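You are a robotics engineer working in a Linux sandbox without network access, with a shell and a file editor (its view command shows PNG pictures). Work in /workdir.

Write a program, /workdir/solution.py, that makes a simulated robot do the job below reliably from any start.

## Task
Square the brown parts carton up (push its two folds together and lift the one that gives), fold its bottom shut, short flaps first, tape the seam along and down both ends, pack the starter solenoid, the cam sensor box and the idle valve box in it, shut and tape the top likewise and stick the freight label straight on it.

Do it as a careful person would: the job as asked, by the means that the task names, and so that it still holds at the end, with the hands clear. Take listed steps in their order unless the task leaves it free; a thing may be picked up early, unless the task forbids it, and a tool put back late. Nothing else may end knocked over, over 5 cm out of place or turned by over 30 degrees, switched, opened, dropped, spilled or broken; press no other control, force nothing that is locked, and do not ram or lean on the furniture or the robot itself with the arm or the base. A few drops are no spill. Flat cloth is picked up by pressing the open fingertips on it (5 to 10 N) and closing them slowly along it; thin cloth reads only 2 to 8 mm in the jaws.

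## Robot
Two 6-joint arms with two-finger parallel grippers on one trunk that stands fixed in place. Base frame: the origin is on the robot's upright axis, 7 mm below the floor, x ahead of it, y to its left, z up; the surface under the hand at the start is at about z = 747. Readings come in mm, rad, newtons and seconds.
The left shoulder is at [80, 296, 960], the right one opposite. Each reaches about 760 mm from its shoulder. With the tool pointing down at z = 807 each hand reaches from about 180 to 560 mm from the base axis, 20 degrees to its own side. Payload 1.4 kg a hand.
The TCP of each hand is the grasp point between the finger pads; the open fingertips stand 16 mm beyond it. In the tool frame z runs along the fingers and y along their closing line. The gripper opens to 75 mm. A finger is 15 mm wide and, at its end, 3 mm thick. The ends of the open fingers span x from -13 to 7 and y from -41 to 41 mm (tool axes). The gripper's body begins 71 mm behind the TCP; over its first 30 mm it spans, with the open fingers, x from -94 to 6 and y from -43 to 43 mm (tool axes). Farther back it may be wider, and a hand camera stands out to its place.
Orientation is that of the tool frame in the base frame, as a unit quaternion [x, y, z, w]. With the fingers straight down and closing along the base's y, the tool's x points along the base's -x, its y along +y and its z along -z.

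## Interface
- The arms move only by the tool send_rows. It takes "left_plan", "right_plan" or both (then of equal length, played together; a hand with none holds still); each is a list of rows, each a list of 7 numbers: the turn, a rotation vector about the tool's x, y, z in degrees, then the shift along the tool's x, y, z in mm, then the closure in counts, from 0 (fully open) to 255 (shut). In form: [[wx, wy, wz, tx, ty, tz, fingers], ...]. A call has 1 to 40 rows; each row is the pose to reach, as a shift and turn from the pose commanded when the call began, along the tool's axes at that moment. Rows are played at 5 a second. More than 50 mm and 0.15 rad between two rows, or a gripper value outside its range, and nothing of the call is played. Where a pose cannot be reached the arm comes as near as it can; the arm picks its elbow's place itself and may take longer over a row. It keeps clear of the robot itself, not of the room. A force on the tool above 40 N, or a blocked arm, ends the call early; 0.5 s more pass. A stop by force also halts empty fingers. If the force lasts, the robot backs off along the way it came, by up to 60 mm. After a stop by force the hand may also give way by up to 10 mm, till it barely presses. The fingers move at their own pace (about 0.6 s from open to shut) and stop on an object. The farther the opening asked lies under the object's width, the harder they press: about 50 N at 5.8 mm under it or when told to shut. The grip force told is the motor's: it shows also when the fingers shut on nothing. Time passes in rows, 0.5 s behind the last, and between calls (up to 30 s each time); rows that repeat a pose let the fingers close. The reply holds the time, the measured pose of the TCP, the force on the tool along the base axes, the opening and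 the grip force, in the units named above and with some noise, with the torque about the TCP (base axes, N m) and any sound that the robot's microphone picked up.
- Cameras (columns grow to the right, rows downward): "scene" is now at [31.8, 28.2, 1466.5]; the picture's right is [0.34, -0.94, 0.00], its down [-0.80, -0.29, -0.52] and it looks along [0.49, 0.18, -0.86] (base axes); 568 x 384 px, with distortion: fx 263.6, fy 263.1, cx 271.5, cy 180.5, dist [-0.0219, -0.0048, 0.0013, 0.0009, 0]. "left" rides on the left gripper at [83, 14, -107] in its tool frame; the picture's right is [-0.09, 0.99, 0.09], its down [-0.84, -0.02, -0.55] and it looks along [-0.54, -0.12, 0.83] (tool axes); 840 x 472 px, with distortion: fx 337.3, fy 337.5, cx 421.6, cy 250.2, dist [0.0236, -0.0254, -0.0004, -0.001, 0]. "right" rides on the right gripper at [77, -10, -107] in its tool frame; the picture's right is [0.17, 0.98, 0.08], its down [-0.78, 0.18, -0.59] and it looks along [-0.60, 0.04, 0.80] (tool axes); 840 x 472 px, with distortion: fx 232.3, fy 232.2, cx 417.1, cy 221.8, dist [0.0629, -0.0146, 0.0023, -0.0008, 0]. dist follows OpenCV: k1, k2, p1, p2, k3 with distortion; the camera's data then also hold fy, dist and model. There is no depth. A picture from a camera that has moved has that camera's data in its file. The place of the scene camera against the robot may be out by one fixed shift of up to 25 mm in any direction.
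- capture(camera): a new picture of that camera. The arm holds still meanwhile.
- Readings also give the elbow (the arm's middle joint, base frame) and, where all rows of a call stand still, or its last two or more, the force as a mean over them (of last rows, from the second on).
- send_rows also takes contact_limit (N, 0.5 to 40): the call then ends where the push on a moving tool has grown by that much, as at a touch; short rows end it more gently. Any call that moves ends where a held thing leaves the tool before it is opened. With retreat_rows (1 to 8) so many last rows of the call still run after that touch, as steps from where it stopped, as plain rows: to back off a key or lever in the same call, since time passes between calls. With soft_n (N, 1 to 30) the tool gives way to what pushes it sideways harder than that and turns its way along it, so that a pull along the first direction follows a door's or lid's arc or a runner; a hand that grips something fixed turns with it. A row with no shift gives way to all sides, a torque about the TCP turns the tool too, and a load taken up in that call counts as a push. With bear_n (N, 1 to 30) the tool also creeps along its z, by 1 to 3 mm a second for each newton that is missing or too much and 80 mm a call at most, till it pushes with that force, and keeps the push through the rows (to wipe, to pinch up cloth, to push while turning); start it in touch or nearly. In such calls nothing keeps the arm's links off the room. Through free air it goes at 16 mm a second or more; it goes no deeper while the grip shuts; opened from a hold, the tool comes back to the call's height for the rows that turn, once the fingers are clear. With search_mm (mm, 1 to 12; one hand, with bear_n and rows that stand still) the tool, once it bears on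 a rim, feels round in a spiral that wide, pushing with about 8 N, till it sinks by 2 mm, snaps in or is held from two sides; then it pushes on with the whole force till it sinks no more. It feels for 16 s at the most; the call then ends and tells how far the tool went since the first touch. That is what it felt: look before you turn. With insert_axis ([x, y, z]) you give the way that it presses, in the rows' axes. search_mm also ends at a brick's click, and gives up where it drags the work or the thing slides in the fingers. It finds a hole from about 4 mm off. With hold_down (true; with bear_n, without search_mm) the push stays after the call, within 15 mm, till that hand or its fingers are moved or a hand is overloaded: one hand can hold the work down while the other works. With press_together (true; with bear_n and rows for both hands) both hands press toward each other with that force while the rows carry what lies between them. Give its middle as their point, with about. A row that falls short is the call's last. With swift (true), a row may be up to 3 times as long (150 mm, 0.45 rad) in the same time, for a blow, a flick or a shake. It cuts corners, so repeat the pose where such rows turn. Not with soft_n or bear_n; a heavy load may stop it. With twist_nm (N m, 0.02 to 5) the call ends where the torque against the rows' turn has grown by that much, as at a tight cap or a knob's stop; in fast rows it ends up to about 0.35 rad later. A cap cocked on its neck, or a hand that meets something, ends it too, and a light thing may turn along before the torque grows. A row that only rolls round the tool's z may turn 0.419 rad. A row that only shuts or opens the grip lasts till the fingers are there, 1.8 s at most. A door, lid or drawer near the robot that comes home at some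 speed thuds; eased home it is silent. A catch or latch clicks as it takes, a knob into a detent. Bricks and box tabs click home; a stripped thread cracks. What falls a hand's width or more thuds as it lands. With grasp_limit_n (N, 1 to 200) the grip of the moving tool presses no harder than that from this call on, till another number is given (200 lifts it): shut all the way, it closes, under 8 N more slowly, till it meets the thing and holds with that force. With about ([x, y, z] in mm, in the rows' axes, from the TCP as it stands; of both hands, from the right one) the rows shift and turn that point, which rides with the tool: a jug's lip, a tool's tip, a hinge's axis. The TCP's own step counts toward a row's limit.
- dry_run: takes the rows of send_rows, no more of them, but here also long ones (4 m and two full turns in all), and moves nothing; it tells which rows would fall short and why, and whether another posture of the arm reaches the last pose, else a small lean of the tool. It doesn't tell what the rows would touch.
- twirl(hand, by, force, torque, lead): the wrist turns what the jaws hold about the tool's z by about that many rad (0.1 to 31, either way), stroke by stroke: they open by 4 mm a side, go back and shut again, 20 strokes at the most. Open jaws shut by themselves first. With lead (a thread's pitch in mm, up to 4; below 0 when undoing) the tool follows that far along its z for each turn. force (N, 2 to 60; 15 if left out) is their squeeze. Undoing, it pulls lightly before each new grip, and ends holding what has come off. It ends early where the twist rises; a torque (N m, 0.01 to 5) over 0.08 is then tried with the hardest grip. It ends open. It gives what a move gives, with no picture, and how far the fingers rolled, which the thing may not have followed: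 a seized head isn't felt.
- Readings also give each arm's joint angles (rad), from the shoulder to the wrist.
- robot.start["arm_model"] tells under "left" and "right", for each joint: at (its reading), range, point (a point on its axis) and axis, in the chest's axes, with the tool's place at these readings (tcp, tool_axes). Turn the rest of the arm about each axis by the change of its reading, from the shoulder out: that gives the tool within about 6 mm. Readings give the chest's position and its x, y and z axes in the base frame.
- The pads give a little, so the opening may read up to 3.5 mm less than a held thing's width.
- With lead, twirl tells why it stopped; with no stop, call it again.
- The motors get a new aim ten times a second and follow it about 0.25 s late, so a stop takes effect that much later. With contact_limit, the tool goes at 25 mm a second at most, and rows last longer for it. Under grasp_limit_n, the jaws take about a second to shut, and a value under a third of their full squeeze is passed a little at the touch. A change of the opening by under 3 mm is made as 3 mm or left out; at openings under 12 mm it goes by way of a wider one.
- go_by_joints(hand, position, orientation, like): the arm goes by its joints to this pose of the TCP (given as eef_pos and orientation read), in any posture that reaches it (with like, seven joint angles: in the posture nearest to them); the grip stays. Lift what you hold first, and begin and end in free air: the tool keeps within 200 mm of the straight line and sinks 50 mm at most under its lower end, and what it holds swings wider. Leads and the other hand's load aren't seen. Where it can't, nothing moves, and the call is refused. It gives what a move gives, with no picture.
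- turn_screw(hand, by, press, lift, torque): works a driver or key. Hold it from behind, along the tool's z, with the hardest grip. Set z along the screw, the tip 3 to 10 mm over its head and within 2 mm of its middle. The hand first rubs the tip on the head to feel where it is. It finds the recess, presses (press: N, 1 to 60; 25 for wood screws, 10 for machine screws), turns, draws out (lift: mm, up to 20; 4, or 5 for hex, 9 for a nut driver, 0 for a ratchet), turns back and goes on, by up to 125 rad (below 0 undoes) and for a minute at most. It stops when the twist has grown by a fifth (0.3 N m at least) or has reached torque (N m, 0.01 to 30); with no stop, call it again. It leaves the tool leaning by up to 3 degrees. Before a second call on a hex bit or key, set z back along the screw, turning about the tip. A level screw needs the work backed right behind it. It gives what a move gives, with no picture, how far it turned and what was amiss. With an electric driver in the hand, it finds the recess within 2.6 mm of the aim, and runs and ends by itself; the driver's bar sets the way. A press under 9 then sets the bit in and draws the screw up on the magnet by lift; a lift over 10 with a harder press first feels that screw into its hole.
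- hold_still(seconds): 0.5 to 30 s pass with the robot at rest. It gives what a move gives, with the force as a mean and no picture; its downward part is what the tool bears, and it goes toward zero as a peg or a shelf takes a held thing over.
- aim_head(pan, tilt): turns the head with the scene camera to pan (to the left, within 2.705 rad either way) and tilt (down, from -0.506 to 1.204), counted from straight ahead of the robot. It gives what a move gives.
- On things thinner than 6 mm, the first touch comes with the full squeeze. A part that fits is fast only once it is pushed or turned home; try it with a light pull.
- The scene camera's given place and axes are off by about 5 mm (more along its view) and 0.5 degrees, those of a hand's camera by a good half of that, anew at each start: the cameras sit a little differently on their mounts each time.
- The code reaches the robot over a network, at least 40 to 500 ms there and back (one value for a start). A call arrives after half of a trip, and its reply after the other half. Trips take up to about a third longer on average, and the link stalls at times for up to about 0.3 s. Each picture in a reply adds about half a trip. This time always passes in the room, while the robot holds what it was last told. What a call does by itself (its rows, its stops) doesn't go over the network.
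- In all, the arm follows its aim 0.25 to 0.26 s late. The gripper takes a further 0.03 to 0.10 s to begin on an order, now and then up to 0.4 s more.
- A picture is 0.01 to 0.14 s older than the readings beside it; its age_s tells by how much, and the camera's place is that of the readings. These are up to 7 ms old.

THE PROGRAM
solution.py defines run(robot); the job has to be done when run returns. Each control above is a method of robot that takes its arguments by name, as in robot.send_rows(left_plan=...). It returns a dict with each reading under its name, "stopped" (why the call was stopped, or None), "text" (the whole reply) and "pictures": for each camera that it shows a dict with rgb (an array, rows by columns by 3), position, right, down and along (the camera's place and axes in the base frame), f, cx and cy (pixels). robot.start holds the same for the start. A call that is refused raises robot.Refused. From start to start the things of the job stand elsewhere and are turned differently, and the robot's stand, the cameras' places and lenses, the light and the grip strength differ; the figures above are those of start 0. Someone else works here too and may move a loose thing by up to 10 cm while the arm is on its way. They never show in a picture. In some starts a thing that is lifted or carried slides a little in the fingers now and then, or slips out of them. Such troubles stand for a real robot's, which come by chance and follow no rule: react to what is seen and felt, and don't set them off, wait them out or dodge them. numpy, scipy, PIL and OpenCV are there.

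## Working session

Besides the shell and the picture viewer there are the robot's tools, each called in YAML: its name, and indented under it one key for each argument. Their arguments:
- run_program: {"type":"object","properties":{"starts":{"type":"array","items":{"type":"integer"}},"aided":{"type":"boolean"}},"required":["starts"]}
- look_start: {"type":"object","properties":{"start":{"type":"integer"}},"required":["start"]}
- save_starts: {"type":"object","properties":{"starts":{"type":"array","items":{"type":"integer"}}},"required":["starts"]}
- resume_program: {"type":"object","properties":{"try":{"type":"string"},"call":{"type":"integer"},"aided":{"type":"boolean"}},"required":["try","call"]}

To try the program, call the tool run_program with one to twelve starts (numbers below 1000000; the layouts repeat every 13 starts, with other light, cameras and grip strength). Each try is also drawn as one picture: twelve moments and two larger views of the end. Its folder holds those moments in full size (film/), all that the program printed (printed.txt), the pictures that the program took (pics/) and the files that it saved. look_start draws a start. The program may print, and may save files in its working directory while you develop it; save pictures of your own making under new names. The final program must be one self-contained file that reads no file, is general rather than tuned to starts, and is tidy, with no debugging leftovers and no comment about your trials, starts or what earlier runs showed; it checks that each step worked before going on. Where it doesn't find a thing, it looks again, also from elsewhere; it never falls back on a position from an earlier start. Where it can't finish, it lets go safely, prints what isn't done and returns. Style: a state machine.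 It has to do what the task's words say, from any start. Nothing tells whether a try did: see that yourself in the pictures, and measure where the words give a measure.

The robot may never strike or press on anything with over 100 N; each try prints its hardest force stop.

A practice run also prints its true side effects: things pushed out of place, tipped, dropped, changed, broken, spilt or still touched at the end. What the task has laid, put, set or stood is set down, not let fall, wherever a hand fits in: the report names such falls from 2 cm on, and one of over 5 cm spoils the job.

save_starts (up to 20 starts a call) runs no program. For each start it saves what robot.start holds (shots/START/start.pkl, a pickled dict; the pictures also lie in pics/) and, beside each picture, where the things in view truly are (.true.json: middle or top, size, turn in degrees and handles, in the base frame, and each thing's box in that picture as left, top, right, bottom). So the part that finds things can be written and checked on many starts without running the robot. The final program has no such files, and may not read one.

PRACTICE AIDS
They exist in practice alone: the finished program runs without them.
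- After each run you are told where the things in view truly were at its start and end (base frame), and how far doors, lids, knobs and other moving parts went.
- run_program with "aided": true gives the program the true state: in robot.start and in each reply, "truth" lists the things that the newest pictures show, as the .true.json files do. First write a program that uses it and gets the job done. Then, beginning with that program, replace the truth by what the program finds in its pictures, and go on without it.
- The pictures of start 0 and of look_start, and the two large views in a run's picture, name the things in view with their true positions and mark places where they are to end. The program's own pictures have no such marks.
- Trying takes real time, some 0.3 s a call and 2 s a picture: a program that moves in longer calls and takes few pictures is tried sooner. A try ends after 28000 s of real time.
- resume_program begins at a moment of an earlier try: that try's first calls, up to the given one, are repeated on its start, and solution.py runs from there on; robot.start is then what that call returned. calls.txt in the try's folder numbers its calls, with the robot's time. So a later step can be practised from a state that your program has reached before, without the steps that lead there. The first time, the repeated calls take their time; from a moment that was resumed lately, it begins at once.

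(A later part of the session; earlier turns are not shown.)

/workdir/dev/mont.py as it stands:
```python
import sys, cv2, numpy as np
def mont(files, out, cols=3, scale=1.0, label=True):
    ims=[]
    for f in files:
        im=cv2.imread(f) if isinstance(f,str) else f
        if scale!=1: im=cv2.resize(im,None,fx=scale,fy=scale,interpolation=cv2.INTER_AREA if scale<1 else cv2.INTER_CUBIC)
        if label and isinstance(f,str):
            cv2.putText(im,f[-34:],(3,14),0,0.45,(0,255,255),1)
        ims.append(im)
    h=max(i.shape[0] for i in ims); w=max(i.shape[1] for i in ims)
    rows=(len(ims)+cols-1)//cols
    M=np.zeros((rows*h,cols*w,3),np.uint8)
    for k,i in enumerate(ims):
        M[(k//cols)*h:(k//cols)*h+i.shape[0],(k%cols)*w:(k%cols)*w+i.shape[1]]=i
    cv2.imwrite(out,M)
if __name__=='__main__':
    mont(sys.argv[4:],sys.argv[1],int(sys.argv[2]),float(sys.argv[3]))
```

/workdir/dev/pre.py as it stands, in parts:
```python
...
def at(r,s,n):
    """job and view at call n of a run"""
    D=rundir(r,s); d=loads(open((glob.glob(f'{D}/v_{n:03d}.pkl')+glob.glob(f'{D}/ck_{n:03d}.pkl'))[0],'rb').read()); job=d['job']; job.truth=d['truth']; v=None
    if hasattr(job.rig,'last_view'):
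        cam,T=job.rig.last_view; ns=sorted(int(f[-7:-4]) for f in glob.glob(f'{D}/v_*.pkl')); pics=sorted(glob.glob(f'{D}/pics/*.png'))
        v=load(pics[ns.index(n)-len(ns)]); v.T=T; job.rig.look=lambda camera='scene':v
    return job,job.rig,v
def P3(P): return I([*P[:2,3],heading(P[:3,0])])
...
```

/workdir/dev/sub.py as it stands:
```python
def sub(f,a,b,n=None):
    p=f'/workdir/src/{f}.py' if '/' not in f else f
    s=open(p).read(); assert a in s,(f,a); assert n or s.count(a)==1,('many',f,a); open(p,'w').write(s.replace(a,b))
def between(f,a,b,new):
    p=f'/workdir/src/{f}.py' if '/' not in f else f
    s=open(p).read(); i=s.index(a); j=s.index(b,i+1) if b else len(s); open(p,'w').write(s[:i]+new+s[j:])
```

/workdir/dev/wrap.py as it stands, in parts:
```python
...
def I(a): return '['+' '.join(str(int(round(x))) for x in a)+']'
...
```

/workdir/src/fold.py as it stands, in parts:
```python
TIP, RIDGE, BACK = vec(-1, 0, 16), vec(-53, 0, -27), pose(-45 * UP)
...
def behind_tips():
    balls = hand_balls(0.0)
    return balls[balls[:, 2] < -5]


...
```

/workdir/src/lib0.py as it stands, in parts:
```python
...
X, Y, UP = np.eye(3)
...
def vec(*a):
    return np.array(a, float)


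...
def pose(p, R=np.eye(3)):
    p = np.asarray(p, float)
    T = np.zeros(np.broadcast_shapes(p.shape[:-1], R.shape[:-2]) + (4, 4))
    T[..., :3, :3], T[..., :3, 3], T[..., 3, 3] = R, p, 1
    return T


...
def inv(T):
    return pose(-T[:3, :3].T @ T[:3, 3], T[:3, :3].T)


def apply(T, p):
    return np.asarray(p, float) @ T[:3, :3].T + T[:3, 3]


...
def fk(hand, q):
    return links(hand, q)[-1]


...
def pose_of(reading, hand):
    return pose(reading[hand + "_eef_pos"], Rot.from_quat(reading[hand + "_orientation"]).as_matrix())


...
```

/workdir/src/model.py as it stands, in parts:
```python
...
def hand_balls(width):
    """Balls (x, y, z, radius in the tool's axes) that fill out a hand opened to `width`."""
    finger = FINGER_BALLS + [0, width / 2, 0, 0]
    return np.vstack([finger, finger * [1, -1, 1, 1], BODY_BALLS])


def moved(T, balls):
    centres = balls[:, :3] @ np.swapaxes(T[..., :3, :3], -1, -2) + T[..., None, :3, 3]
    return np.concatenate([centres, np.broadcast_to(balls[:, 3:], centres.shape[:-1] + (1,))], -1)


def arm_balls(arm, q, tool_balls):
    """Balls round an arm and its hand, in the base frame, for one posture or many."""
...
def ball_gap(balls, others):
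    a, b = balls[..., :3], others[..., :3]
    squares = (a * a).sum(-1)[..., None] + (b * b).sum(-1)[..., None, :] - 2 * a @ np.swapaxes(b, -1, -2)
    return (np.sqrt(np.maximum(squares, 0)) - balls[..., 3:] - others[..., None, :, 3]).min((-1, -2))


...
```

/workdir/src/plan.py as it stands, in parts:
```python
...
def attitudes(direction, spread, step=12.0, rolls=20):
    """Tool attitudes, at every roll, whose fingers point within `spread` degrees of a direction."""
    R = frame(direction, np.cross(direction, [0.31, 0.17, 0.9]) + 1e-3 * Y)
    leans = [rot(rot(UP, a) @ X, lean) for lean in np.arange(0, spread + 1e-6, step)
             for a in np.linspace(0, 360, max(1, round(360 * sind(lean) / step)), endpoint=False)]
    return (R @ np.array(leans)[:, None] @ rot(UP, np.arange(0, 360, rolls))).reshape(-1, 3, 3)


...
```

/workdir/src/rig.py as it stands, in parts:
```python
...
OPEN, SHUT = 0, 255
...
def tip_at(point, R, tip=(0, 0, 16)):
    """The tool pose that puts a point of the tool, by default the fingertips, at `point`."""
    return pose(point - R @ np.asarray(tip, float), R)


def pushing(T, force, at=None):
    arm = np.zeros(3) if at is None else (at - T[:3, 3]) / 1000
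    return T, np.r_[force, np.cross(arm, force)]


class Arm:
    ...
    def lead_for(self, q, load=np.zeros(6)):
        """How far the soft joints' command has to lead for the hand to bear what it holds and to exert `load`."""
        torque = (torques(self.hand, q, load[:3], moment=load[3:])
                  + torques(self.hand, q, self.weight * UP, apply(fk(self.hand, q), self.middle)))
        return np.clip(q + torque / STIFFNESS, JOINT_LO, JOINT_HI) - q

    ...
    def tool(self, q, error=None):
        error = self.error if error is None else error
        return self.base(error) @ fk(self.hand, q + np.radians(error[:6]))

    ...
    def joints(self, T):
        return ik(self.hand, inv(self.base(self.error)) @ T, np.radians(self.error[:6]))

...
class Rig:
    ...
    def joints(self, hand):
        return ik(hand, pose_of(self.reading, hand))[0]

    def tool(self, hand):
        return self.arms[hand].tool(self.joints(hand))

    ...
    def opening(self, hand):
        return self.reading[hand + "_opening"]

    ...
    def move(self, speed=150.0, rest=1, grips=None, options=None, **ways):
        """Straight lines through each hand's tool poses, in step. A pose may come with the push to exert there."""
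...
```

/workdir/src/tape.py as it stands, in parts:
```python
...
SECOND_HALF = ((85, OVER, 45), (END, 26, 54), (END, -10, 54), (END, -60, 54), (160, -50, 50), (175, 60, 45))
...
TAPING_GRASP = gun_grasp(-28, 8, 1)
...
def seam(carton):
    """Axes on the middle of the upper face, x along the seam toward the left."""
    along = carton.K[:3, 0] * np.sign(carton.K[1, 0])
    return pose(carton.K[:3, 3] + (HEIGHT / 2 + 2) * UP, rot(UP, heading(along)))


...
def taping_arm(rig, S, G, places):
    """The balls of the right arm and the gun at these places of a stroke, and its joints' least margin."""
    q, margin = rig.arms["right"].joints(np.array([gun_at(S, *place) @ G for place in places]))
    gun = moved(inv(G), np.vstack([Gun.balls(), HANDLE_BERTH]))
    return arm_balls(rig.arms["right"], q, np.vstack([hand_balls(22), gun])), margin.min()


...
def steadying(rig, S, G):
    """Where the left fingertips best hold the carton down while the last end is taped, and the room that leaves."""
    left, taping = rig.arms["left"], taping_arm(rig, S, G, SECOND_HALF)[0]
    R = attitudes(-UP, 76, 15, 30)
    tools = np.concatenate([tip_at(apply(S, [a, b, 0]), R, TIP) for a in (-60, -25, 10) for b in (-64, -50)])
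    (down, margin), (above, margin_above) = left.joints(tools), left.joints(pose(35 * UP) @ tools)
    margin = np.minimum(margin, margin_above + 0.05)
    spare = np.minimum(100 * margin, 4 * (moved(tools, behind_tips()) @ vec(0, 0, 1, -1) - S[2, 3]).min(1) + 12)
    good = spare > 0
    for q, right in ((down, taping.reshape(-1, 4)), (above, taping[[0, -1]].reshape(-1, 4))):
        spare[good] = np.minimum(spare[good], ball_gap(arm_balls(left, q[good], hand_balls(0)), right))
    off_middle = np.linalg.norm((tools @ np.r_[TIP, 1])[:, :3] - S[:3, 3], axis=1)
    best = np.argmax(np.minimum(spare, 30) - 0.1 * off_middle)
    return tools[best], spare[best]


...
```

```bash
cd /workdir; cat src/see.py src/find.py
```

```text
CORNERS = np.array([[x, y, z] for x in (-0.5, 0.5) for y in (-0.5, 0.5) for z in (-0.5, 0.5)])
EDGE_POINTS = np.array([[a + s * (b - a), a + (s + 0.02) * (b - a)] for i, a in enumerate(CORNERS) for b in CORNERS[:i]
                        if np.abs(a - b).sum() == 1 for s in np.linspace(0.06, 0.92, 9)])


def tones(rgb):
    """The logarithms of red over green, of green over blue, and of the brightness."""
    logs = np.log(cv2.GaussianBlur(np.asarray(rgb, np.float32), (0, 0), 0.7) + 6)
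    return np.dstack([logs[..., :2] - logs[..., 1:], logs.mean(-1)])


def against_bench(view, table, x, y, reach):
    """The picture's tones less those of the bench round x, y, which is the least warm of the wide surfaces there."""
    found = tones(view.rgb)
    near = pick(found, view.project(level_grid(x - reach, x + reach, y - reach, y + reach, table, reach / 25)), np.nan)
    near = near[~np.isnan(near[..., 0])]
    if len(near) < 50:
        return found - np.median(found, (0, 1))
    warmth = near[:, 0] + near[:, 1]
    return found - np.median(near[np.abs(warmth - np.percentile(warmth, 30)) < 0.15], 0)


def likeness(shades, colour):
    """A map that is 1 where the tones have that colour and falls to 0 at the bench's."""
    axis = np.asarray(colour) / np.sum(np.square(colour))
    along, aside = shades[..., :2] @ axis, shades[..., :2] @ vec(-axis[1], axis[0])
    return (np.clip(along, 0, 1) * np.clip(2 - 3 * np.abs(aside) / np.maximum(along, 1), 0, 1)).astype(np.float32)


def darkness(shades):
    return np.clip(-1.7 * shades[..., 2] - 0.5, 0, 1)


def bareness(shades):
    return np.clip(2 - 10 * np.linalg.norm(shades[..., :2], axis=-1), 0, 1) * (1 - darkness(shades))


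def silhouette(view, hulls, scale=1):
    mask = np.zeros((scale * view.h, scale * view.w), np.uint8)
    for points in hulls:
        px = view.project(points.reshape(-1, 3))
        px = px[px[:, 0] > -9e3]
        if len(px) > 2:
            cv2.fillConvexPoly(mask, cv2.convexHull(np.round(scale * (px + 0.5) - 0.5).astype(np.int32)), 1)
    return mask


def pick(image, px, border=0):
    px = px.astype(np.float32)
    return cv2.remap(image, px[..., 0], px[..., 1], cv2.INTER_LINEAR, borderValue=border)


def corners(boxes):
    return np.concatenate([apply(T, CORNERS * size) for T, size in boxes])


def box_edges(boxes):
    return [apply(T, EDGE_POINTS * size) for T, size in boxes]


def drum_edges(T, radius, length):
    """Edge points of a cylinder along the z axis of T."""
    def at(angle, s):
        return radius * cosd(angle), radius * sind(angle), s * length
    rims = [[at(a, s), at(a + 3, s)] for a in range(0, 360, 15) for s in (-0.5, 0.5)]
    sides = [[at(a, s), at(a, s + 0.03)] for a in range(0, 360, 20) for s in np.linspace(-0.4, 0.4, 6)]
    return apply(T, np.array(rims + sides))


def outline_matches(view, likely, solids, reach):
    """For the edge points on the solids' outline: their numbers, normals and the nearest step in the map."""
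    px = view.project(np.concatenate(solids))
    run = px[:, 1] - px[:, 0]
    length = np.linalg.norm(run, axis=1)
    px, normal = px[:, 0], run[:, ::-1] * [1, -1] / (length[:, None] + 1e-9)
    sides = pick(silhouette(view, solids, 3).astype(np.float32),
                 3 * (px[:, None] + normal[:, None] * [[-0.7], [0.7]] + 0.5) - 0.5, np.nan)
    normal *= np.sign(sides[:, :1] - sides[:, 1:])
    on = np.flatnonzero((np.abs(sides[:, 0] - sides[:, 1]) > 0.9) & (length > 0.08))
    if not len(on):
        return on, normal[on], px[on], 0
    steps = np.arange(-reach - 3, reach + 3.1, 0.25)
    profile = pick(likely, px[on, None] + normal[on, None] * steps[:, None], np.nan)
    seen = ~np.isnan(profile).any(1)
    taps = np.linspace(-3, 3, 25)
    taps = -taps * np.exp(-taps ** 2 / 3)
    fall = np.lib.stride_tricks.sliding_window_view(np.nan_to_num(profile), 25, 1) @ taps / taps[:12].sum()
    best = np.argmax(fall * (1 - 0.3 * (steps[12:-12] / reach) ** 2), 1)
    good = seen & (fall.max(1) > 0.25) & (best > 0) & (best < fall.shape[1] - 1)
    return on[good], normal[on[good]], (px[on] + normal[on] * steps[12:-12][best, None])[good], int(seen.sum())


def fit_outline(maps, shape, x, spread, reaches=(12, 7, 4, 2.5)):
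    """Fits shape(x), a list of convex solids, to maps of (view, likeness). Also gives the share of it that fits."""
    prior, share = np.array(x, float), 0.0
    for reach in reaches:
        found = [outline_matches(view, likely, shape(x), reach) for view, likely in maps]

        def residuals(x):
            points = np.concatenate(shape(x))[:, 0]
            return np.concatenate([((view.project(points[on]) - target) * normal).sum(1)
                                   for (view, _), (on, normal, target, _) in zip(maps, found)])

        if sum(len(f[0]) for f in found) < 8:
            return prior, 0.0
        x = refine(residuals, x, spread, 4, prior, reach / 4)
        share = np.sum(np.abs(residuals(x)) < 1.2) / sum(f[3] for f in found)
    return x, share


def grain(image, faint):
    """The edges of an image as complex numbers: twice their direction, and a length that nears 1 where they are not faint."""
    image = cv2.GaussianBlur(image, (0, 0), 1.2)
    slope = np.atleast_3d(cv2.Sobel(image, -1, 1, 0) + 1j * cv2.Sobel(image, -1, 0, 1))
    return (slope ** 2).sum(-1) / ((np.abs(slope) ** 2).sum(-1) + faint ** 2)


def fit_drawing(view, shades, own, bounds, pieces, starts, steps):
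    """Fits pieces(x), convex solids with their tones from back to front, to a picture's edges within the bounds.

    Pieces of tone 1 are to lie on the map `own`, whose NaN pixels are hidden. Also gives how well the edges match."""
    px = view.project(bounds)
    px = np.clip(px[px[:, 0] > -9e3], 0, [view.w, view.h]).astype(int)
    if len(px) < 2 or np.ptp(px, axis=0).min() < 8:
        return starts[0], 0.0
    low, high = px.min(0), px.max(0)
    zoom = 0.8 * np.linalg.norm(bounds.mean(0) - view.T[:3, 3]) / view.K[0, 0]
    shades, own = (cv2.resize(image[low[1]:high[1], low[0]:high[0]], None, fx=zoom, fy=zoom, interpolation=cv2.INTER_CUBIC)
                   for image in (shades, own))
    seen = np.isfinite(own)
    edges = grain(shades, 0.25)[seen].conj()

    def matches(x):
        drawing = np.zeros(seen.shape, np.float32)
        for points, tone in pieces(x):
            outline = np.round(16 * (zoom * (view.project(points) + 0.5 - low) - 0.5)).astype(np.int32)
            cv2.fillConvexPoly(drawing, cv2.convexHull(outline), tone, shift=4)
        drawn, coloured = grain(drawing, 0.8)[seen], own[seen & (drawing == 1)]
        return vec((drawn * edges).real.sum() / (np.abs(drawn).sum() + 100), coloured.sum() / (len(coloured) + 100))

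    simplex = np.vstack([np.zeros(len(steps)), np.diag(steps)]) - 0.2 * np.array(steps)
    best = min((minimize(lambda x: -matches(x) @ (1, 0.35), x, method="Nelder-Mead",
                         options={"initial_simplex": x + simplex, "maxfev": 90}) for x in starts), key=lambda fit: fit.fun)
    return best.x, matches(best.x)[0]


def patch(x, y, z, length, width, step=14.0):
    """Points that fill a level rectangle."""
    return np.array([[x + u, y + v, z] for u in np.linspace(-length / 2, length / 2, 1 + round(length / step))
                     for v in np.linspace(-width / 2, width / 2, 1 + round(width / step))])


def rim(x, y, z, length, width, step=20.0):
    points = patch(x, y, z, length, width, step)
    return points[(np.abs(points[:, 0] - x) > length / 2 - 1) | (np.abs(points[:, 1] - y) > width / 2 - 1)]


def search(view, table, area, yaws, marks):
    """The best score that marks (a map, a weight, level points) collect in an area, and the x, y and yaw of it."""
    step, best = 4.0, (-1e9,)
    pad = 2 + int(max(np.linalg.norm(points[:, :2], axis=1).max() for _, _, points in marks) / step)
    grid = level_grid(*(np.array(area) + pad * step * vec(-1, 1, -1, 1)), table, step)
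    layers = [weight / len(points) * cv2.GaussianBlur(view.sample(grid + points[0, 2] * UP, image), (0, 0), 0.8)
              for image, weight, points in marks]
    for yaw in yaws:
        total = sum(layer[pad - i:-pad - i, pad - j:-pad - j] for layer, (_, _, points) in zip(layers, marks)
                    for i, j, _ in np.round(points @ rot(UP, yaw).T / step).astype(int))
        _, value, _, (col, row) = cv2.minMaxLoc(total)
        best = max(best, (value, *grid[pad + row, pad + col, :2], yaw))
    return best[0], vec(*best[1:])


def hidden_by_arms(rig, view, loads=True):
    """The pixels that the arms, and their loads, may cover."""
    mask, eye = np.zeros((view.h, view.w), np.uint8), view.T[:3, 3]
    ring = np.column_stack([cosd(np.arange(0, 360, 30)), sind(np.arange(0, 360, 30)), np.zeros(12)])
    for hand, arm in rig.arms.items():
        width = rig.opening(hand)
        balls = arm_balls(arm, rig.joints(hand), tool_balls(arm, width) if loads else hand_balls(width))
        away = np.linalg.norm(balls[:, :3] - eye, axis=1)
        mask |= silhouette(view, [b[:3] + (b[3] + 3 + d / 100) * ring @ frame(b[:3] - eye, view.T[:3, 1]).T
                                  for b, d in zip(balls, away) if d > b[3] + 75])
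    return mask > 0
BROWN, RED, BLUE, YELLOW, BRASS = (0.2, 0.3), (0.5, 0.03), (-0.22, -0.27), (0.17, 0.65), (0.08, 0.25)
ROLLER, ROLLER_RADIUS = vec(149, -51, 0), 12.5
LABEL, FEEDER, OVERHANG = vec(114, 76, 0.4), vec(118, 120, 75), 24.0


class Thing:
    """Something on the bench: its pose P, `level` above the bench, and its scale against the nominal size.

    Each kind tells its colour, its solids of that colour, the marks that find it and the boxes that it fills."""
    area, yaws, least, stretch, overhang = (190, 760, -300, 520), range(0, 360, 10), 0.8, 1e-3, 400
    hand, middle = "left", np.zeros(3)

    def __init__(self, name, colour, level):
        self.name, self.colour, self.level = name, colour, level
        self.P, self.scale, self.plainness, self.seen_close = None, 1.0, 1.0, False

    def paint(self, shades):
        return likeness(shades, self.colour)

    def shape(self, P, scale):
        return [apply(P, scale * solid) for solid in self.solids]

    def presence(self, view, likely):
        """How much of the thing's place shows its colour; NaN if the place is hidden."""
        inside = likely[silhouette(view, self.shape(self.P, self.scale)) > 0]
        return np.nanmean(inside) if np.isfinite(inside).sum() > 0.3 * len(inside) else np.nan

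    def locate(self, rig, view, shades, hidden):
        """Looks for the thing all over the bench, but not at the hidden pixels. False if it is not there."""
        own = np.where(hidden | off_bench(rig, view, self.overhang), 0, self.paint(shades)).astype(np.float32)
        dark, bare = (np.where(hidden, blank, image).astype(np.float32)
                      for image, blank in ((darkness(shades), 0), (bareness(shades), 0.6)))
        score, (x, y, yaw) = search(view, rig.table, self.area, self.yaws, self.marks(own, dark, bare))
        if score < self.least:
            return False
        self.P = pose([x, y, rig.table + self.scale * self.level], rot(UP, yaw))
        own[hidden] = np.nan
        self.fit(rig, view, shades, own, 0.3, (5, 3, 2))
        self.plainness = self.presence(view, own)
        self.lay(rig, self.P)
        return True

    def lay(self, rig, P):
        self.P, rig.things[self.name], rig.room[self.name] = P, self, self.boxes(P)

    def hold(self, rig, hand, G):
        """Notes that a hand has taken the thing off the bench, with the tool at G in the thing's axes."""
        rig.room.pop(self.name, None)
        rig.arms[hand].take(moved(inv(G), self.balls()), self.weight, apply(inv(G), self.middle), self.P @ G)

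    def confirm(self, rig, camera):
        """Takes a last look before the thing is gripped, and corrects its pose by that."""
        view = rig.look(camera)
        shades = against_bench(view, rig.table, *self.P[:2, 3], 170)
        own = np.where(hidden_by_arms(rig, view), np.nan, self.paint(shades)).astype(np.float32)
        self.seen_close = self.fit(rig, view, shades, own, 0.55, (5, 3, 2) if camera == "scene" else (16, 9, 5, 2.5))
        self.lay(rig, self.P)
        if self.presence(view, own) < (0.35 if self.seen_close else 0.6) * self.plainness:
            self.seen_close = False
            raise Failed(f"the {self.name} is no longer where it was")

    def fit(self, rig, view, shades, own, least, reaches):
        """Sets the thing where the picture shows its outline, if at least that share of the outline fits."""
        def placed(x):
            scale = 1 + np.clip(x[3], -0.12, 0.12)
            return pose([*(self.P[:2, 3] + x[:2]), rig.table + scale * self.level], rot(UP, x[2]) @ self.P[:3, :3]), scale

        x, share = self.match(view, shades, own, placed, [vec(0, 0, yaw, 0) for yaw in self.turns], reaches)
        if share >= least:
            self.P, self.scale = placed(x)
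        return share >= least

    def match(self, view, shades, own, placed, starts, reaches):
        return max((fit_outline([(view, own)], lambda x: self.shape(*placed(x)), start, (10, 10, 12, self.stretch), reaches)
                    for start in starts), key=lambda fit: fit[1], default=(None, 0))


class Part(Thing):
    """A thing to pack, with the squeeze that it takes, about what it weighs and how deep it is gripped."""
    stretch, turns, overhang = 0.04, (0, -25, 25, 55, 90, -55), 60

    def __init__(self, name, colour, size, squeeze, weight, bite):
        super().__init__(name, colour, size[2] / 2)
        self.nominal, self.squeeze, self.weight, self.bite = vec(*size), squeeze, weight, bite
        self.solids = box_edges([(np.eye(4), self.nominal)])

    @property
    def size(self):
        return self.scale * self.nominal

    def marks(self, own, dark, bare):
        length, width, height = self.nominal
        around = rim(0, 0, height / 2, length + 50, width + 50)
        return [(own, 1, patch(0, 0, height / 2, length - 10, width - 10)), (own, -0.5, around), (bare, 0.5, around)]

    def boxes(self, P):
        return [(P, self.size)]

    def balls(self):
        return outline_balls(self.boxes(np.eye(4)), 0.0)

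    def grasp(self, along, tilt, lean=0.0):
        place = np.multiply.outer(along, X) + (self.size[2] / 2 - self.bite) * UP
        return pose(place, rot(X, lean) @ rot(Y, tilt) @ frame(-UP, -Y))


class Solenoid(Part):
    """A brass can between a dark flange and a black cap, x pointing toward the cap."""
    turns, least, overhang = range(0, 360, 30), 1.2, -5

    def __init__(self):
        super().__init__("starter solenoid", BRASS, (98, 46, 46), 30, 4.5, 20)
        self.solids = [drum_edges(turn(Y, 90), 22, 50)]

    def match(self, view, shades, own, placed, starts, reaches):
        drums = ((-38, 7, 16, -0.3), (0, 22, 50, 1), (31, 20, 12, -1))
        pieces = [(drum_edges(pose(x * X) @ turn(Y, 90), radius, length)[:48, 0], tone) for x, radius, length, tone in drums]
        pieces.append((CORNERS * (5, 50, 46) - 27.5 * X, -1))

        def drawn(x):
            P, scale = placed(x)
            eye = apply(inv(P), view.T[:3, 3])[0]
            return [(apply(P, scale * points), tone)
                    for points, tone in sorted(pieces, key=lambda piece: -np.abs(piece[0][:, 0] - eye).min())]

        x, edges = fit_drawing(view, shades, own, apply(self.P, CORNERS * (130, 130, 50)), drawn, starts, (7, 7, 14, 0.02))
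        return x, 1.6 * edges

    def marks(self, own, dark, bare):
        around = rim(0, 0, 23, 130, 84)
        return [(own, 1, patch(0, 0, 23, 40, 36, 10)), (dark, 0.4, patch(33, 0, 23, 0, 30, 8)),
                (dark, 0.15, patch(-32, 0, 23, 0, 44, 11)), (own, -0.3, around), (bare, 0.6, around)]


class Gun(Thing):
    """The tape gun on its side, x pointing from its handle to its roller."""
    area, yaws, turns, least = (130, 730, -680, -260), range(-120, 121, 5), (0,), 0.6
    hand, weight, middle = "right", 4.4, vec(22, -5, -3)

    @staticmethod
    def balls():
        return np.array([[x, -16, 0, 17] for x in range(-135, -20, 22)]
                        + [[43.5 + 30 * cosd(a), 10.5 + 30 * sind(a), 0, 28] for a in range(0, 360, 45)]
                        + [[-141, -16, 0, 20], [105, -30, 0, 22], [*ROLLER, ROLLER_RADIUS]], float)

    def __init__(self):
        super().__init__("gun", RED, 29.0)
        self.solids = [drum_edges(pose([43.5, 10.5, 26]), 36.7, 0.1), *box_edges([(pose([-81, -16, 0]), (133, 22, 28))])]

    def marks(self, own, dark, bare):
        return [(own, 0.8, patch(43.5, 10.5, 55, 50, 50, 12)), (own, -0.4, rim(43.5, 10.5, 55, 88, 88)),
                (own, 0.6, patch(-75, -16, 37, 110, 0, 10)), (own, -0.3, rim(-95, -16, 33, 140, 70))]

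    def boxes(self, P):
        return [(P @ pose([-82, -16, 0]), (134, 24, 40)), (P @ pose([43.5, 10.5, -2]), (109, 109, 54)),
                (P @ pose([125, -35, -2]), (74, 58, 54))]


class Feeder(Thing):
    """The dark feeder; P is the middle of the white label on it, x pointing away from the label's free end."""
    area, yaws, turns, least = (350, 860, -200, 520), range(-70, 71, 5), (0,), 0.3

    def __init__(self):
        super().__init__("feeder", None, FEEDER[2] + 1)
        self.solids = box_edges([(np.eye(4), LABEL)])

    def paint(self, shades):
        return np.clip(1.4 * shades[..., 2] + 0.2, 0, 1)

    def marks(self, own, dark, bare):
        margin = np.vstack([patch(30, 50, 75, 90, 0), patch(30, -50, 75, 90, 0), patch(71, 0, 75, 0, 70)])
        return [(own * bare, 1, patch(0, 0, 76, 104, 64)), (own, -1, margin)]

    def boxes(self, P):
        return [(P @ pose([OVERHANG + (FEEDER[0] - LABEL[0]) / 2, 0, -1 - FEEDER[2] / 2]), FEEDER)]


class Leaflet(Thing):
    """The leaning board, known by its rows of brown drawings; P is the middle of its front foot."""
    area, yaws, turns, least = (450, 900, -600, 120), range(-51, 40, 3), (), 0.25

    def __init__(self):
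        super().__init__("leaflet", None, 0.0)
        self.solids = box_edges(self.boxes(np.eye(4)))

    def paint(self, shades):
        return np.clip(shades @ vec(0.7, 0.7, -0.7), 0, 1.5).astype(np.float32)

    def marks(self, own, dark, bare):
        marks = []
        for z, drawings, gaps in ((52, (-125, -68, 85, 125), (-165, -28, 45, 168)), (136, (-45, 52, 150), (-143, 2, 104, 192)),
                                  (211, (-143, -45, 52, 150), (-93, 3, 102))):
            marks += [(own, sign / 3, np.array([[0.36 * z, y, z] for y in ys])) for sign, ys in ((1, drawings), (-1, gaps))]
        return marks + [(own, 0.2, patch(4, 0, 10, 0, 380, 40)), (own, -0.2, patch(-10, 0, 0, 0, 380, 40))]

    def boxes(self, P):
        return [(P @ turn(Y, 20) @ pose([20, 0, 141]), (40, 420, 282))]


def new_parts():
    """The parts, in the order in which they are packed."""
    return [Solenoid(), Part("cam sensor box", BLUE, (100, 45, 40), 12, 1.2, 11),
            Part("idle valve box", YELLOW, (75, 55, 50), 12, 1.5, 9)]


def on_bench(rig, x, y):
    """How far a point lies inside the bench's outline."""
    return cv2.pointPolygonTest(rig.outline, (float(x), float(y)), True)


def off_bench(rig, view, margin):
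    corners = rig.outline[:, 0]
    corners = corners + margin * np.sign(corners - corners.mean(0))
    rim_points = np.concatenate([np.linspace(a, b, 12) for a, b in zip(corners, np.roll(corners, 1, 0))])
    return silhouette(view, [np.column_stack([rim_points, np.full(len(rim_points), rig.table)])]) == 0


def covered(rig, view, names):
    """The pixels behind the things of those names."""
    return silhouette(view, [apply(T, CORNERS * np.add(size, 6)) for name in names for T, size in rig.room.get(name, ())]) > 0


def survey(rig):
    """A picture of the whole bench, its tones, and the pixels that the arms hide."""
    view = rig.look()
    return view, against_bench(view, rig.table, 500, -100, 300), hidden_by_arms(rig, view)


def seek(rig, thing, view, shades, arms):
    others = [name for name in (*rig.things, "carton") if name != thing.name]
    return thing.locate(rig, view, shades, arms | covered(rig, view, others))


def seek_all_over(rig, thing):
    """Looks for a thing with the head, and then from above with the hands' cameras."""
    if seek(rig, thing, *survey(rig)):
        return True
    hand = thing.hand
    for q in SURVEY[::2]:
        travel(rig, hand, q - vec(0, 0.2, 0, 0, 0, 0), rest=3)
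        view = rig.look(hand)
        found = seek(rig, thing, view, against_bench(view, rig.table, 450, 250 * SIDE[hand], 250), hidden_by_arms(rig, view))
        if found:
            break
    park(rig)
    return found


def card_map(rig, view, shades, arms):
    return view, np.where(arms | covered(rig, view, rig.things), np.nan, likeness(shades, BROWN)).astype(np.float32)


def fit_carton(found, carton):
    """The carton as the map shows it, and the share of its outline that fits."""
    flaps = np.r_[carton.bottom, carton.top]
    skew = 0 if carton.square < 5 or carton.bottom.min() > 80 else 8 if carton.bottom.max() < 15 else 3
    spread = np.r_[25, 25, 8, skew, 5 * ((flaps > 15) & (flaps < 80))]
    free = spread > 0

    def changed(x):
        d = np.zeros(12)
        d[free] = x
        rise = WIDTH / 2 * abs(carton.K[2, 1]) * (sind(carton.square + d[3]) - sind(carton.square))
        return Carton(pose(rise * UP) @ carton.shifted(*d[:3]), carton.square + d[3], carton.bottom + d[4:8], carton.top + d[8:])

    x, share = fit_outline([found], lambda x: box_edges(changed(x).boxes()), np.zeros(free.sum()), spread[free])
    return changed(x), share


def search_carton(rig, found, carton, reach, swing):
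    """The carton shifted and turned to where most of it is card-coloured."""
    (x, y, z), (view, likely) = carton.K[:3, 3], found
    boxes = carton.boxes(pose([0, 0, z - rig.table], carton.K[:3, :3]))
    points = outline_balls([(T, 0.9 * np.array(size)) for T, size in boxes])[::2, :3]
    points[:, 2] = 12 * np.round(points[:, 2] / 12)
    marks = [(np.nan_to_num(likely, nan=0.3), np.mean(points[:, 2] == level), points[points[:, 2] == level])
             for level in np.unique(points[:, 2])]
    _, place = search(view, rig.table, (x - reach, x + reach, y - reach, y + reach), range(-swing, swing + 1, 4), marks)
    return carton.at(carton.shifted(*(place - [x, y, 0])))


def find_flat_carton(rig, view, shades, arms):
    """The flat carton, searched for on the bench before the robot, its bottom flaps toward the robot."""
    found = card_map(rig, view, shades, arms)
    carton = search_carton(rig, found, opened(rig, (450, -80, -90), 2), 240, 60)
    for _ in range(2):
        carton, share = fit_carton(found, carton)
    if share < 0.5:
        raise Failed("the flat carton is nowhere to be seen")
    carton.become(rig, carton)
    rig.card_seen = found[1]
    return carton


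def relook(rig, carton, *others):
    """Parks the arms and brings the carton and the things up to date. Of other shapes that the carton may have,
    the one that fits best is taken; gives its number, 0 for the expected one."""
    park(rig)
    view, shades, arms = sight = survey(rig)
    found = card_map(rig, *sight)
    fits = [fit_carton(found, shape) for shape in (carton, *others)]
    if max(share for _, share in fits) < 0.7:
        wide = [fit_carton(found, search_carton(rig, found, shape, 200, 48)) for shape in (carton, *others)]
        fits = [max(pair, key=lambda fit: fit[1]) for pair in zip(fits, wide)]
    fits = [fit_carton(found, shape) for shape, _ in fits]
    best = int(np.argmax([share + 0.05 * (k == 0) for k, (_, share) in enumerate(fits)]))
    if fits[best][1] < 0.5:
        raise Failed("the carton does not look as it should")
    carton.become(rig, fits[best][0])
    rig.card_seen = found[1]
    for thing in list(rig.things.values()):
        likely = np.where(arms | covered(rig, view, ["carton"]), np.nan, thing.paint(shades))
        if thing.turns and thing.presence(view, likely) < 0.75 * thing.plainness:
            seek(rig, thing, *sight)
    return best


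def reach_for_carton(rig, hand, T, grip):
    """Takes a hand to a pose by the carton, and makes sure that the carton has stayed where it was meanwhile."""
    travel(rig, hand, T, grip, rest=0)
    view, likely = card_map(rig, *survey(rig))
    near = cv2.dilate(covered(rig, view, ["carton"]).astype(np.uint8), np.ones((41, 41))) > 0
    fresh = (likely > 0.75) & (rig.card_seen < 0.25) & near & ~covered(rig, view, ["carton"])
    if cv2.erode(fresh.astype(np.uint8), np.ones((3, 3))).sum() > 40:
        raise Failed("the carton is no longer where it was")
```

```bash
cd /workdir; cat /tmp/x.py; ls runs | tail -20; ls runs/088*; tail -12 runs/088*/moves.txt
```

```text
def main(job):
    rig=job.rig; rig.reading=SPY.start; c=job.carton; S=seam(c); a=rig.arms['left']
    T,_=steadying(rig,S,TAPING_GRASP); a.load=pushing(T,-17*UP,apply(T,TIP))[1]; q=a.joints(T)[0]; a.lead=a.lead_for(q,a.load); a.command=fk('left',q+a.lead); a.grip=SHUT
    P=lambda f,g:pushing(T,g*S[:3,0]-f*UP,apply(T,TIP))
    def free():
        rig.move(left=[T]); rig.grip(left=closure(14)); rig.move(left=[pose(35*UP)@T]); return round((rig.tool('left')-T)[2,3])
    print('freed',free())
    for g in (255,248,255,248):
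        out=[]
        for k in range(5):
            rig.grip(left=g)
            try:
                rig.move(speed=100,left=[T,P(15,0)]); rig.move(speed=70,rest=2,left=[P(17,0),P(17,4.5)]); o=(rig.opening('left'),rig.reading['left_grip_force']); rig.move(speed=70,rest=2,left=[P(17,0)]); rig.move(left=[T,pose(35*UP)@T])
            except Failed as e: print(e)
            out.append(round((rig.tool('left')-T)[2,3]))
            if out[-1]<26: out.append(('freed',free()))
        print(g,o,out)
083_start8
084_start41
084_start44
084_start46
084_start47
084_start48
084_start49
084_start50
084_start51
085_start53
085_start54
085_start55
085_start57
085_start58
085_start59
085_start60
085_start62
086_start60
087_start60
088_start60
calls.txt
film
film.png
moves.txt
printed.txt
solution.py
  356 main<run l[535 -53 945] d[1 3 -16] r[1 2 0] F[0 1 -1] o2.4
  357 free<main l[540 -56 934] d[6 0 9] r[0 -1 0] F[0 0 0] o2.4
  358 free<main l[540 -58 938] d[6 -2 13] r[-1 -2 0] F[1 0 2] o14.3
  359 free<main l[535 -54 946] d[1 2 -14] r[1 1 0] F[-2 2 -1] o14.6
  360 main<run l[536 -54 948] d[2 2 -12] r[1 1 1] F[1 -1 0] o3.0
  361 main<run l[538 -55 928] d[4 2 3] r[1 -1 1] F[-1 2 17] o1.9
  362 main<run l[535 -54 925] d[1 2 0] r[1 1 1] F[2 -1 18] o1.6
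  363 main<run l[537 -55 928] d[3 1 2] r[0 0 1] F[-2 1 17] o1.6
  364 main<run l[534 -54 946] d[0 2 -15] r[1 1 0] F[0 0 -1] o3.0
  365 free<main l[538 -57 934] d[4 -1 8] r[0 -1 0] F[0 0 1] o2.7
  366 free<main l[539 -58 938] d[5 -2 12] r[-1 -2 0] F[0 0 1] o13.8
  367 free<main l[534 -55 944] d[0 1 -16] r[1 2 0] F[-1 0 -1] o13.8
```

```bash
cd /workdir; cat dev/pre.py; cat > /tmp/t.py <<'E'
exec(open('/workdir/dev/pre.py').read())
job,rig,view=at('085',60,204)
c=job.carton; S=seam(c); G=TAPING_GRASP
left, taping = rig.arms["left"], taping_arm(rig, S, G, SECOND_HALF)[0]
R = attitudes(-UP, 76, 15, 30)
spots=[(a,b) for a in (-60, -25, 10) for b in (-64, -50)]
tools = np.concatenate([tip_at(apply(S, [a, b, 0]), R, TIP) for a,b in spots])
(down, margin), (above, margin_above) = left.joints(tools), left.joints(pose(35 * UP) @ tools)
margin = np.minimum(margin, margin_above + 0.05)
spare = np.minimum(100 * margin, 4 * (moved(tools, behind_tips()) @ vec(0, 0, 1, -1) - S[2, 3]).min(1) + 12)
s0=spare.copy()
good = spare > 0
for q, right in ((down, taping.reshape(-1, 4)), (above, taping[[0, -1]].reshape(-1, 4))):
    spare[good] = np.minimum(spare[good], ball_gap(arm_balls(left, q[good], hand_balls(0)), right))
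for k in np.argsort(-spare)[:30]:
    Rl=S[:3,:3].T@tools[k,:3,:3]
    print(spots[k//len(R)],round(spare[k]),round(s0[k]),round(100*margin[k]),'z',Rl[:,2].round(2),'x',Rl[:,0].round(2),'yz',round(Rl[2,1],2))
E
python3 /tmp/t.py
```

```text
import os,json,glob,sys,time
for _f in ['src/'+m for m in 'lib0 vis0 rig calib model plan see find fold tape turn pack top label job'.split()]: exec(compile(open(f'/workdir/{_f}.py').read(),f'/workdir/{_f}.py','exec'))
_w=open('/workdir/dev/wrap.py').read()
exec(compile(_w if 'WRAP' in globals() else _w.split("@around(Rig,'play')")[0],'/workdir/dev/wrap.py','exec'))
sys.path.insert(0,'/workdir/dev')
from mont import mont
LAY=pickle.load(open('/workdir/dev/lay.pkl','rb')); LS=[0,1,2,3,4,5,6,7,9,10,11,12]
def load(f):
    d=json.load(open(f[:-4]+'.json')); d['rgb']=cv2.imread(f)[...,::-1]; return View(d)
def loadsnap(f):
    v=View.__new__(View); v.__dict__.update(pickle.load(open(f[:-4]+'.pkl','rb'))); v.rgb=cv2.imread(f)[...,::-1].copy(); return v
def overlay(view,solids,scale=2,col=(0,255,255),im=None):
    if im is None: im=cv2.resize(view.rgb[...,::-1],None,fx=scale,fy=scale,interpolation=cv2.INTER_CUBIC)
    for p in view.project(np.concatenate(solids)[:,0]): cv2.circle(im,tuple(np.round((p+.5)*scale-.5).astype(int).tolist()),int(scale>2),col,-1)
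    return im
def world(s):
    """job with things found from the data run 078"""
    d=pickle.load(open(f'/workdir/runs/078_start{s}/ck_cal.pkl','rb'))
    class R: start=pickle.load(open('/workdir/shots/8/start.pkl','rb')); Refused=KeyboardInterrupt
    job=Job(R); rig=job.rig
    for h in HANDS: rig.arms[h].__dict__.update(d['rig']['arms'][h])
    for k in ('reading','scene_error','table'): setattr(rig,k,d['rig'][k])
    rig.room=fixtures(rig.table)
    p=np.concatenate(pickle.load(open('/workdir/dev/inl.pkl','rb'))[s]); p=p[cKDTree(p).query_ball_point(p,35,return_length=True)>=5][:,:2]+rig.scene_error[:2]; rig.outline=cv2.convexHull(p.astype(np.float32))
    v=loadsnap(glob.glob(f'/workdir/runs/078_start{s}/s_*_m.png')[0]); rig.look=lambda camera='scene':v
    job.state=job.find_things(); del rig.look
    return job
def rundir(r,s=None): return sorted(glob.glob(f'/workdir/runs/{r:03d}_start{"*" if s is None else s}'))[0]
def at(r,s,n):
    """job and view at call n of a run"""
    D=rundir(r,s); d=loads(open((glob.glob(f'{D}/v_{n:03d}.pkl')+glob.glob(f'{D}/ck_{n:03d}.pkl'))[0],'rb').read()); job=d['job']; job.truth=d['truth']; v=None
    if hasattr(job.rig,'last_view'):
        cam,T=job.rig.last_view; ns=sorted(int(f[-7:-4]) for f in glob.glob(f'{D}/v_*.pkl')); pics=sorted(glob.glob(f'{D}/pics/*.png'))
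        v=load(pics[ns.index(n)-len(ns)]); v.T=T; job.rig.look=lambda camera='scene':v
    return job,job.rig,v
def P3(P): return I([*P[:2,3],heading(P[:3,0])])
_world=world
def world(s): return loads(open('/workdir/runs/079_start8/ck_046.pkl','rb').read())['job'] if s==8 else _world(s)Traceback (most recent call last):
  File "/tmp/t.py", line 2, in <module>
    job,rig,view=at('085',60,204)
                 ~~^^^^^^^^^^^^^^
  File "<string>", line 31, in at
  File "<string>", line 28, in rundir
ValueError: Unknown format code 'd' for object of type 'str'
```

```bash
cd /workdir; sed -i "s/at('085'/at(85/" /tmp/t.py; python3 /tmp/t.py
```

```text
(-25, -64) 27 27 57 z [-0.7  0.5 -0.5] x [ 0.7  0.7 -0.3] yz -0.81
(10, -64) 25 27 84 z [-0.7  0.5 -0.5] x [ 0.7  0.7 -0.3] yz -0.81
(-60, -64) 24 24 24 z [-0.7  0.5 -0.5] x [ 0.7  0.7 -0.3] yz -0.81
(10, -64) 22 22 32 z [-0.5  0.7 -0.5] x [ 0.8  0.3 -0.5] yz -0.72
(10, -50) 22 22 36 z [-0.5  0.7 -0.5] x [ 0.8  0.3 -0.5] yz -0.72
(10, -64) 19 33 33 z [-0.6  0.4 -0.7] x [ 0.8  0.6 -0.2] yz -0.67
(-60, -50) 17 27 27 z [-0.7  0.5 -0.5] x [ 0.7  0.7 -0.3] yz -0.81
(10, -64) 15 29 29 z [-0.6  0.4 -0.7] x [ 0.8  0.2 -0.5] yz -0.46
(-25, -50) 14 27 59 z [-0.7  0.5 -0.5] x [ 0.7  0.7 -0.3] yz -0.81
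(-60, -64) 12 12 12 z [-0.5  0.7 -0.5] x [-0.6 -0.7 -0.4] yz 0.78
(-60, -50) 12 15 15 z [-0.5  0.7 -0.5] x [-0.6 -0.7 -0.4] yz 0.78
(10, -50) 11 27 86 z [-0.7  0.5 -0.5] x [ 0.7  0.7 -0.3] yz -0.81
(-25, -64) 11 11 11 z [-0.5  0.7 -0.5] x [-0.6 -0.7 -0.4] yz 0.78
(10, -64) 10 10 10 z [-0.5  0.7 -0.5] x [-0.6 -0.7 -0.4] yz 0.78
(10, -64) 9 9 34 z [-0.5  0.7 -0.5] x [ 0.8  0.6 -0.1] yz -0.86
(10, -50) 9 9 39 z [-0.5  0.7 -0.5] x [ 0.8  0.6 -0.1] yz -0.86
(10, -50) 9 9 9 z [-0.3  0.4 -0.9] x [-0.5  0.7  0.5] yz 0.0
(10, -64) 9 16 16 z [-0.4  0.6 -0.7] x [-0.1 -0.8 -0.6] yz 0.33
(-25, -50) 9 14 14 z [-0.5  0.7 -0.5] x [-0.6 -0.7 -0.4] yz 0.78
(10, -50) 7 31 31 z [-0.6  0.4 -0.7] x [ 0.8  0.2 -0.5] yz -0.46
(-25, -50) 7 7 7 z [-0.5  0.7 -0.5] x [ 0.8  0.6 -0.1] yz -0.86
(10, -64) 6 6 6 z [-0.3  0.4 -0.9] x [-0.5  0.7  0.5] yz 0.0
(10, -64) 6 6 6 z [-0.5  0.2 -0.9] x [-0.4  0.8  0.4] yz -0.25
(-25, -64) 5 5 5 z [-0.5  0.2 -0.9] x [-0.4  0.8  0.4] yz -0.25
(10, -50) 5 36 36 z [-0.6  0.4 -0.7] x [ 0.8  0.6 -0.2] yz -0.67
(-25, -50) 4 4 4 z [-0.5  0.7 -0.5] x [ 0.8  0.3 -0.5] yz -0.72
(-25, -50) 4 4 4 z [-0.6  0.4 -0.7] x [ 0.8  0.6 -0.2] yz -0.67
(-25, -64) 3 3 3 z [-0.6  0.4 -0.7] x [ 0.7 -0.3 -0.7] yz -0.13
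(10, -64) 3 35 35 z [-0.6  0.4 -0.7] x [ 0.7 -0.3 -0.7] yz -0.13
(-25, -50) 3 3 3 z [-0.5  0.2 -0.9] x [-0.4  0.8  0.4] yz -0.25
```

```bash
cd /workdir; cat > /tmp/t.py <<'E'
exec(open('/workdir/dev/pre.py').read())
job,rig,view=at(85,60,204)
c=job.carton; S=seam(c); G=TAPING_GRASP; print(P3(S))
left, taping = rig.arms["left"], taping_arm(rig, S, G, SECOND_HALF)[0]
R = attitudes(-UP, 76, 8, 15)
spots=[(a,b) for a in (-90,-60, -25, 10,40,70,95) for b in (-68, 60)]
tools = np.concatenate([tip_at(apply(S, [a, b, 0]), R, TIP) for a,b in spots])
(down, margin), (above, margin_above) = left.joints(tools), left.joints(pose(35 * UP) @ tools)
margin = np.minimum(margin, margin_above + 0.05)
spare = np.minimum(100 * margin, 4 * (moved(tools, behind_tips()) @ vec(0, 0, 1, -1) - S[2, 3]).min(1) + 12)
s0=spare.copy()
good = spare > 0
for q, right in ((down, taping.reshape(-1, 4)), (above, taping[[0, -1]].reshape(-1, 4))):
    spare[good] = np.minimum(spare[good], np.concatenate([ball_gap(arm_balls(left, p, hand_balls(0)), right) for p in np.array_split(q[good],20)]))
for lim in (0.2,0.35,0.5,0.6,0.7,0.8):
  for k in np.argsort(-np.where(np.abs(tools[:,2,1])<lim,spare,-99))[:3]:
    Rl=S[:3,:3].T@tools[k,:3,:3]
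    print(lim,spots[k//len(R)],round(spare[k]),round(s0[k]),round(100*margin[k]),'z',Rl[:,2].round(2),'x',Rl[:,0].round(2),'yz',round(Rl[2,1],2))
E
python3 /tmp/t.py
```

```text
[483 -108 146]
0.2 (70, -68) 23 29 31 z [-0.3  0.7 -0.7] x [ 0.4 -0.5 -0.7] yz -0.11
0.2 (95, -68) 23 29 45 z [-0.3  0.7 -0.7] x [ 0.4 -0.5 -0.7] yz -0.11
0.2 (95, -68) 23 23 23 z [-0.2  0.5 -0.8] x [-0.5  0.7  0.5] yz 0.14
0.35 (95, -68) 26 41 41 z [-0.3  0.7 -0.7] x [ 0.6 -0.4 -0.7] yz -0.29
0.35 (40, -68) 23 26 26 z [-0.4  0.6 -0.7] x [ 0.7 -0.2 -0.7] yz -0.34
0.35 (70, -68) 23 29 31 z [-0.3  0.7 -0.7] x [ 0.4 -0.5 -0.7] yz -0.11
0.5 (95, -68) 30 38 38 z [-0.3  0.7 -0.7] x [ 0.8 -0.2 -0.6] yz -0.46
0.5 (95, -68) 27 54 69 z [-0.4  0.6 -0.7] x [ 0.8 -0.  -0.6] yz -0.5
0.5 (70, -68) 27 48 48 z [-0.4  0.6 -0.7] x [ 0.8 -0.  -0.6] yz -0.5
0.6 (95, -68) 33 33 33 z [-0.3  0.7 -0.7] x [ 0.9 -0.  -0.5] yz -0.59
0.6 (95, -68) 30 38 38 z [-0.3  0.7 -0.7] x [ 0.8 -0.2 -0.6] yz -0.46
0.6 (95, -68) 27 54 69 z [-0.4  0.6 -0.7] x [ 0.8 -0.  -0.6] yz -0.5
0.7 (40, -68) 37 38 51 z [-0.5  0.6 -0.6] x [ 0.8  0.3 -0.5] yz -0.67
0.7 (95, -68) 36 38 66 z [-0.5  0.6 -0.6] x [ 0.8  0.3 -0.5] yz -0.67
0.7 (70, -68) 36 38 67 z [-0.5  0.6 -0.6] x [ 0.8  0.3 -0.5] yz -0.67
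0.8 (70, -68) 40 50 50 z [-0.4  0.6 -0.7] x [ 0.8  0.6 -0. ] yz -0.74
0.8 (95, -68) 40 50 70 z [-0.4  0.6 -0.7] x [ 0.8  0.6 -0. ] yz -0.74
0.8 (70, -68) 38 38 40 z [-0.4  0.7 -0.6] x [ 0.9  0.2 -0.4] yz -0.75
```

```bash
cd /workdir; cat > /tmp/e.py <<'E'
exec(open('/workdir/dev/sub.py').read())
sub('tape','''    """Where the left fingertips best hold the carton down while the last end is taped, and the room that leaves."""
''','''    """Where the left fingertips best hold the carton down while the last end is taped, and the room that leaves.

    They stand on their edges, since the flat of a finger would dig into the card."""
''')
sub('tape','''    R = attitudes(-UP, 76, 15, 30)
    tools = np.concatenate([tip_at(apply(S, [a, b, 0]), R, TIP) for a in (-60, -25, 10) for b in (-64, -50)])
''','''    R = attitudes(S[:3, :3] @ vec(-0.35, 0.6, -0.7), 25, 8, 12)
    tools = np.concatenate([tip_at(apply(S, [along, -65, 0]), R[np.abs(R[:, 2, 1]) < 0.52], TIP) for along in (10, 40, 70)])
''')
E
python3 /tmp/e.py; grep -n -B3 -A6 '^  22[0-3] ' runs/085_start60/moves.txt | cut -c1-200 | tail -22
cat > /tmp/x.py <<'E'
def main(job):
    rig=job.rig; rig.reading=SPY.start; c=job.carton; S=seam(c); a=rig.arms['left']
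    R=attitudes(-UP,76,15,30); R0=R[np.argmax([np.trace(r.T@rig.tool('left')[:3,:3]) for r in R])]
    T=tip_at(apply(S,[-25,-64,0]),R0,TIP); a.load=pushing(T,-17*UP,apply(T,TIP))[1]; q=a.joints(T)[0]; a.lead=a.lead_for(q,a.load); a.command=fk('left',q+a.lead); a.grip=SHUT
    rig.arms['right'].command=pose_of(SPY.start,'right')
    rig.move(left=[T,T@BACK]); print('freed',rig.opening('left'),I((rig.tool('left')-T@BACK)[:3,3]))
    N,room=steadying(rig,S,TAPING_GRASP); print(room,inv(S)@N)
    for T in (N,T):
        P=lambda f,g:pushing(T,g*S[:3,0]-f*UP,apply(T,TIP))
        out=[]
        rig.move(left=pose(35*UP)@T)
        for f in (17,17,17,22,22,26):
            try:
                rig.move(speed=100,left=[T,P(f-2,0)]); rig.move(speed=70,rest=2,left=[P(f,0),P(f,4.5)]); rig.move(speed=70,rest=2,left=[P(f,0)]); o=(round(rig.opening('left'),1),round((rig.tool('left')-T)[2,3])); rig.move(left=[T,T@BACK,pose(35*UP)@T])
            except Failed as e: print(e)
            out.append((*o,round((rig.tool('left')-T)[2,3])))
        print(out)
E
./mk runs/085_start60/v_204.pkl /tmp/x.py
```

```text
222-    roller [101 12 50 1 6] [107 -1 10]
223-  219 down_the_near_end<tape r[269 41 1050] d[0 1 4] r[1 0 0] F[0 1 -4] o21.9 l[532 -55 926] d[-3 1 1] r[0 2 0] F[-2 2 18] o0.0
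224-    roller [136 -6 54] [138 -1 -3]
225:  220 settle<down_the_near_end r[272 40 1044] d[0 1 4] r[1 0 0] F[0 0 -4] o21.9 l[532 -55 926] d[-3 1 1] r[0 2 0] F[-2 2 17] o0.0
226-    roller [133 -11 54] [134 -2 -9]
227:  221 down_the_near_end<tape r[276 36 1043] d[1 -1 3] r[0 0 -1] F[-3 2 -5] o21.9 l[529 -55 923] d[-5 1 -2] r[0 2 0] F[1 0 17] o0.0 rip
228-    roller [130 -11 54 -5] [128 0 -9]
229:  222 down_the_near_end<tape r[277 37 1002] d[2 0 8] r[1 -1 -1] F[-4 3 -3] o21.9 l[529 -55 923] d[-5 1 -2] r[0 2 0] F[0 0 19] o0.0 rip
230-    roller [130 -58 54 -5] [128 -2 -50]
231:  223 down_the_near_end<tape r[256 49 1131] d[1 0 2] r[0 0 0] F[1 0 -5] o21.9 l[531 -56 926] d[-3 1 1] r[0 1 0] F[-2 2 17] o0.0 snap
232-    roller [175 60 45] [174 -1 62]
233-  224 down_the_near_end<tape l[532 -53 946] d[-2 3 -14] r[1 2 0] F[0 0 -2] o0.0
234-  225 travel<park l[349 436 1007] d[1 -2 0] r[0 0 0] F[0 -1 0] o0.0
235-  226 travel<tape r[415 -601 816] d[0 0 4] r[0 0 0] F[1 0 -3] o21.9
236-  227 lay_gun<tape r[418 -602 768] d[2 -1 6] r[0 -1 0] F[-2 2 -3] o21.9
237-  228 lay_gun<tape r[424 -600 774] d[8 0 11] r[1 -3 0] F[0 -2 0] o54.8
```

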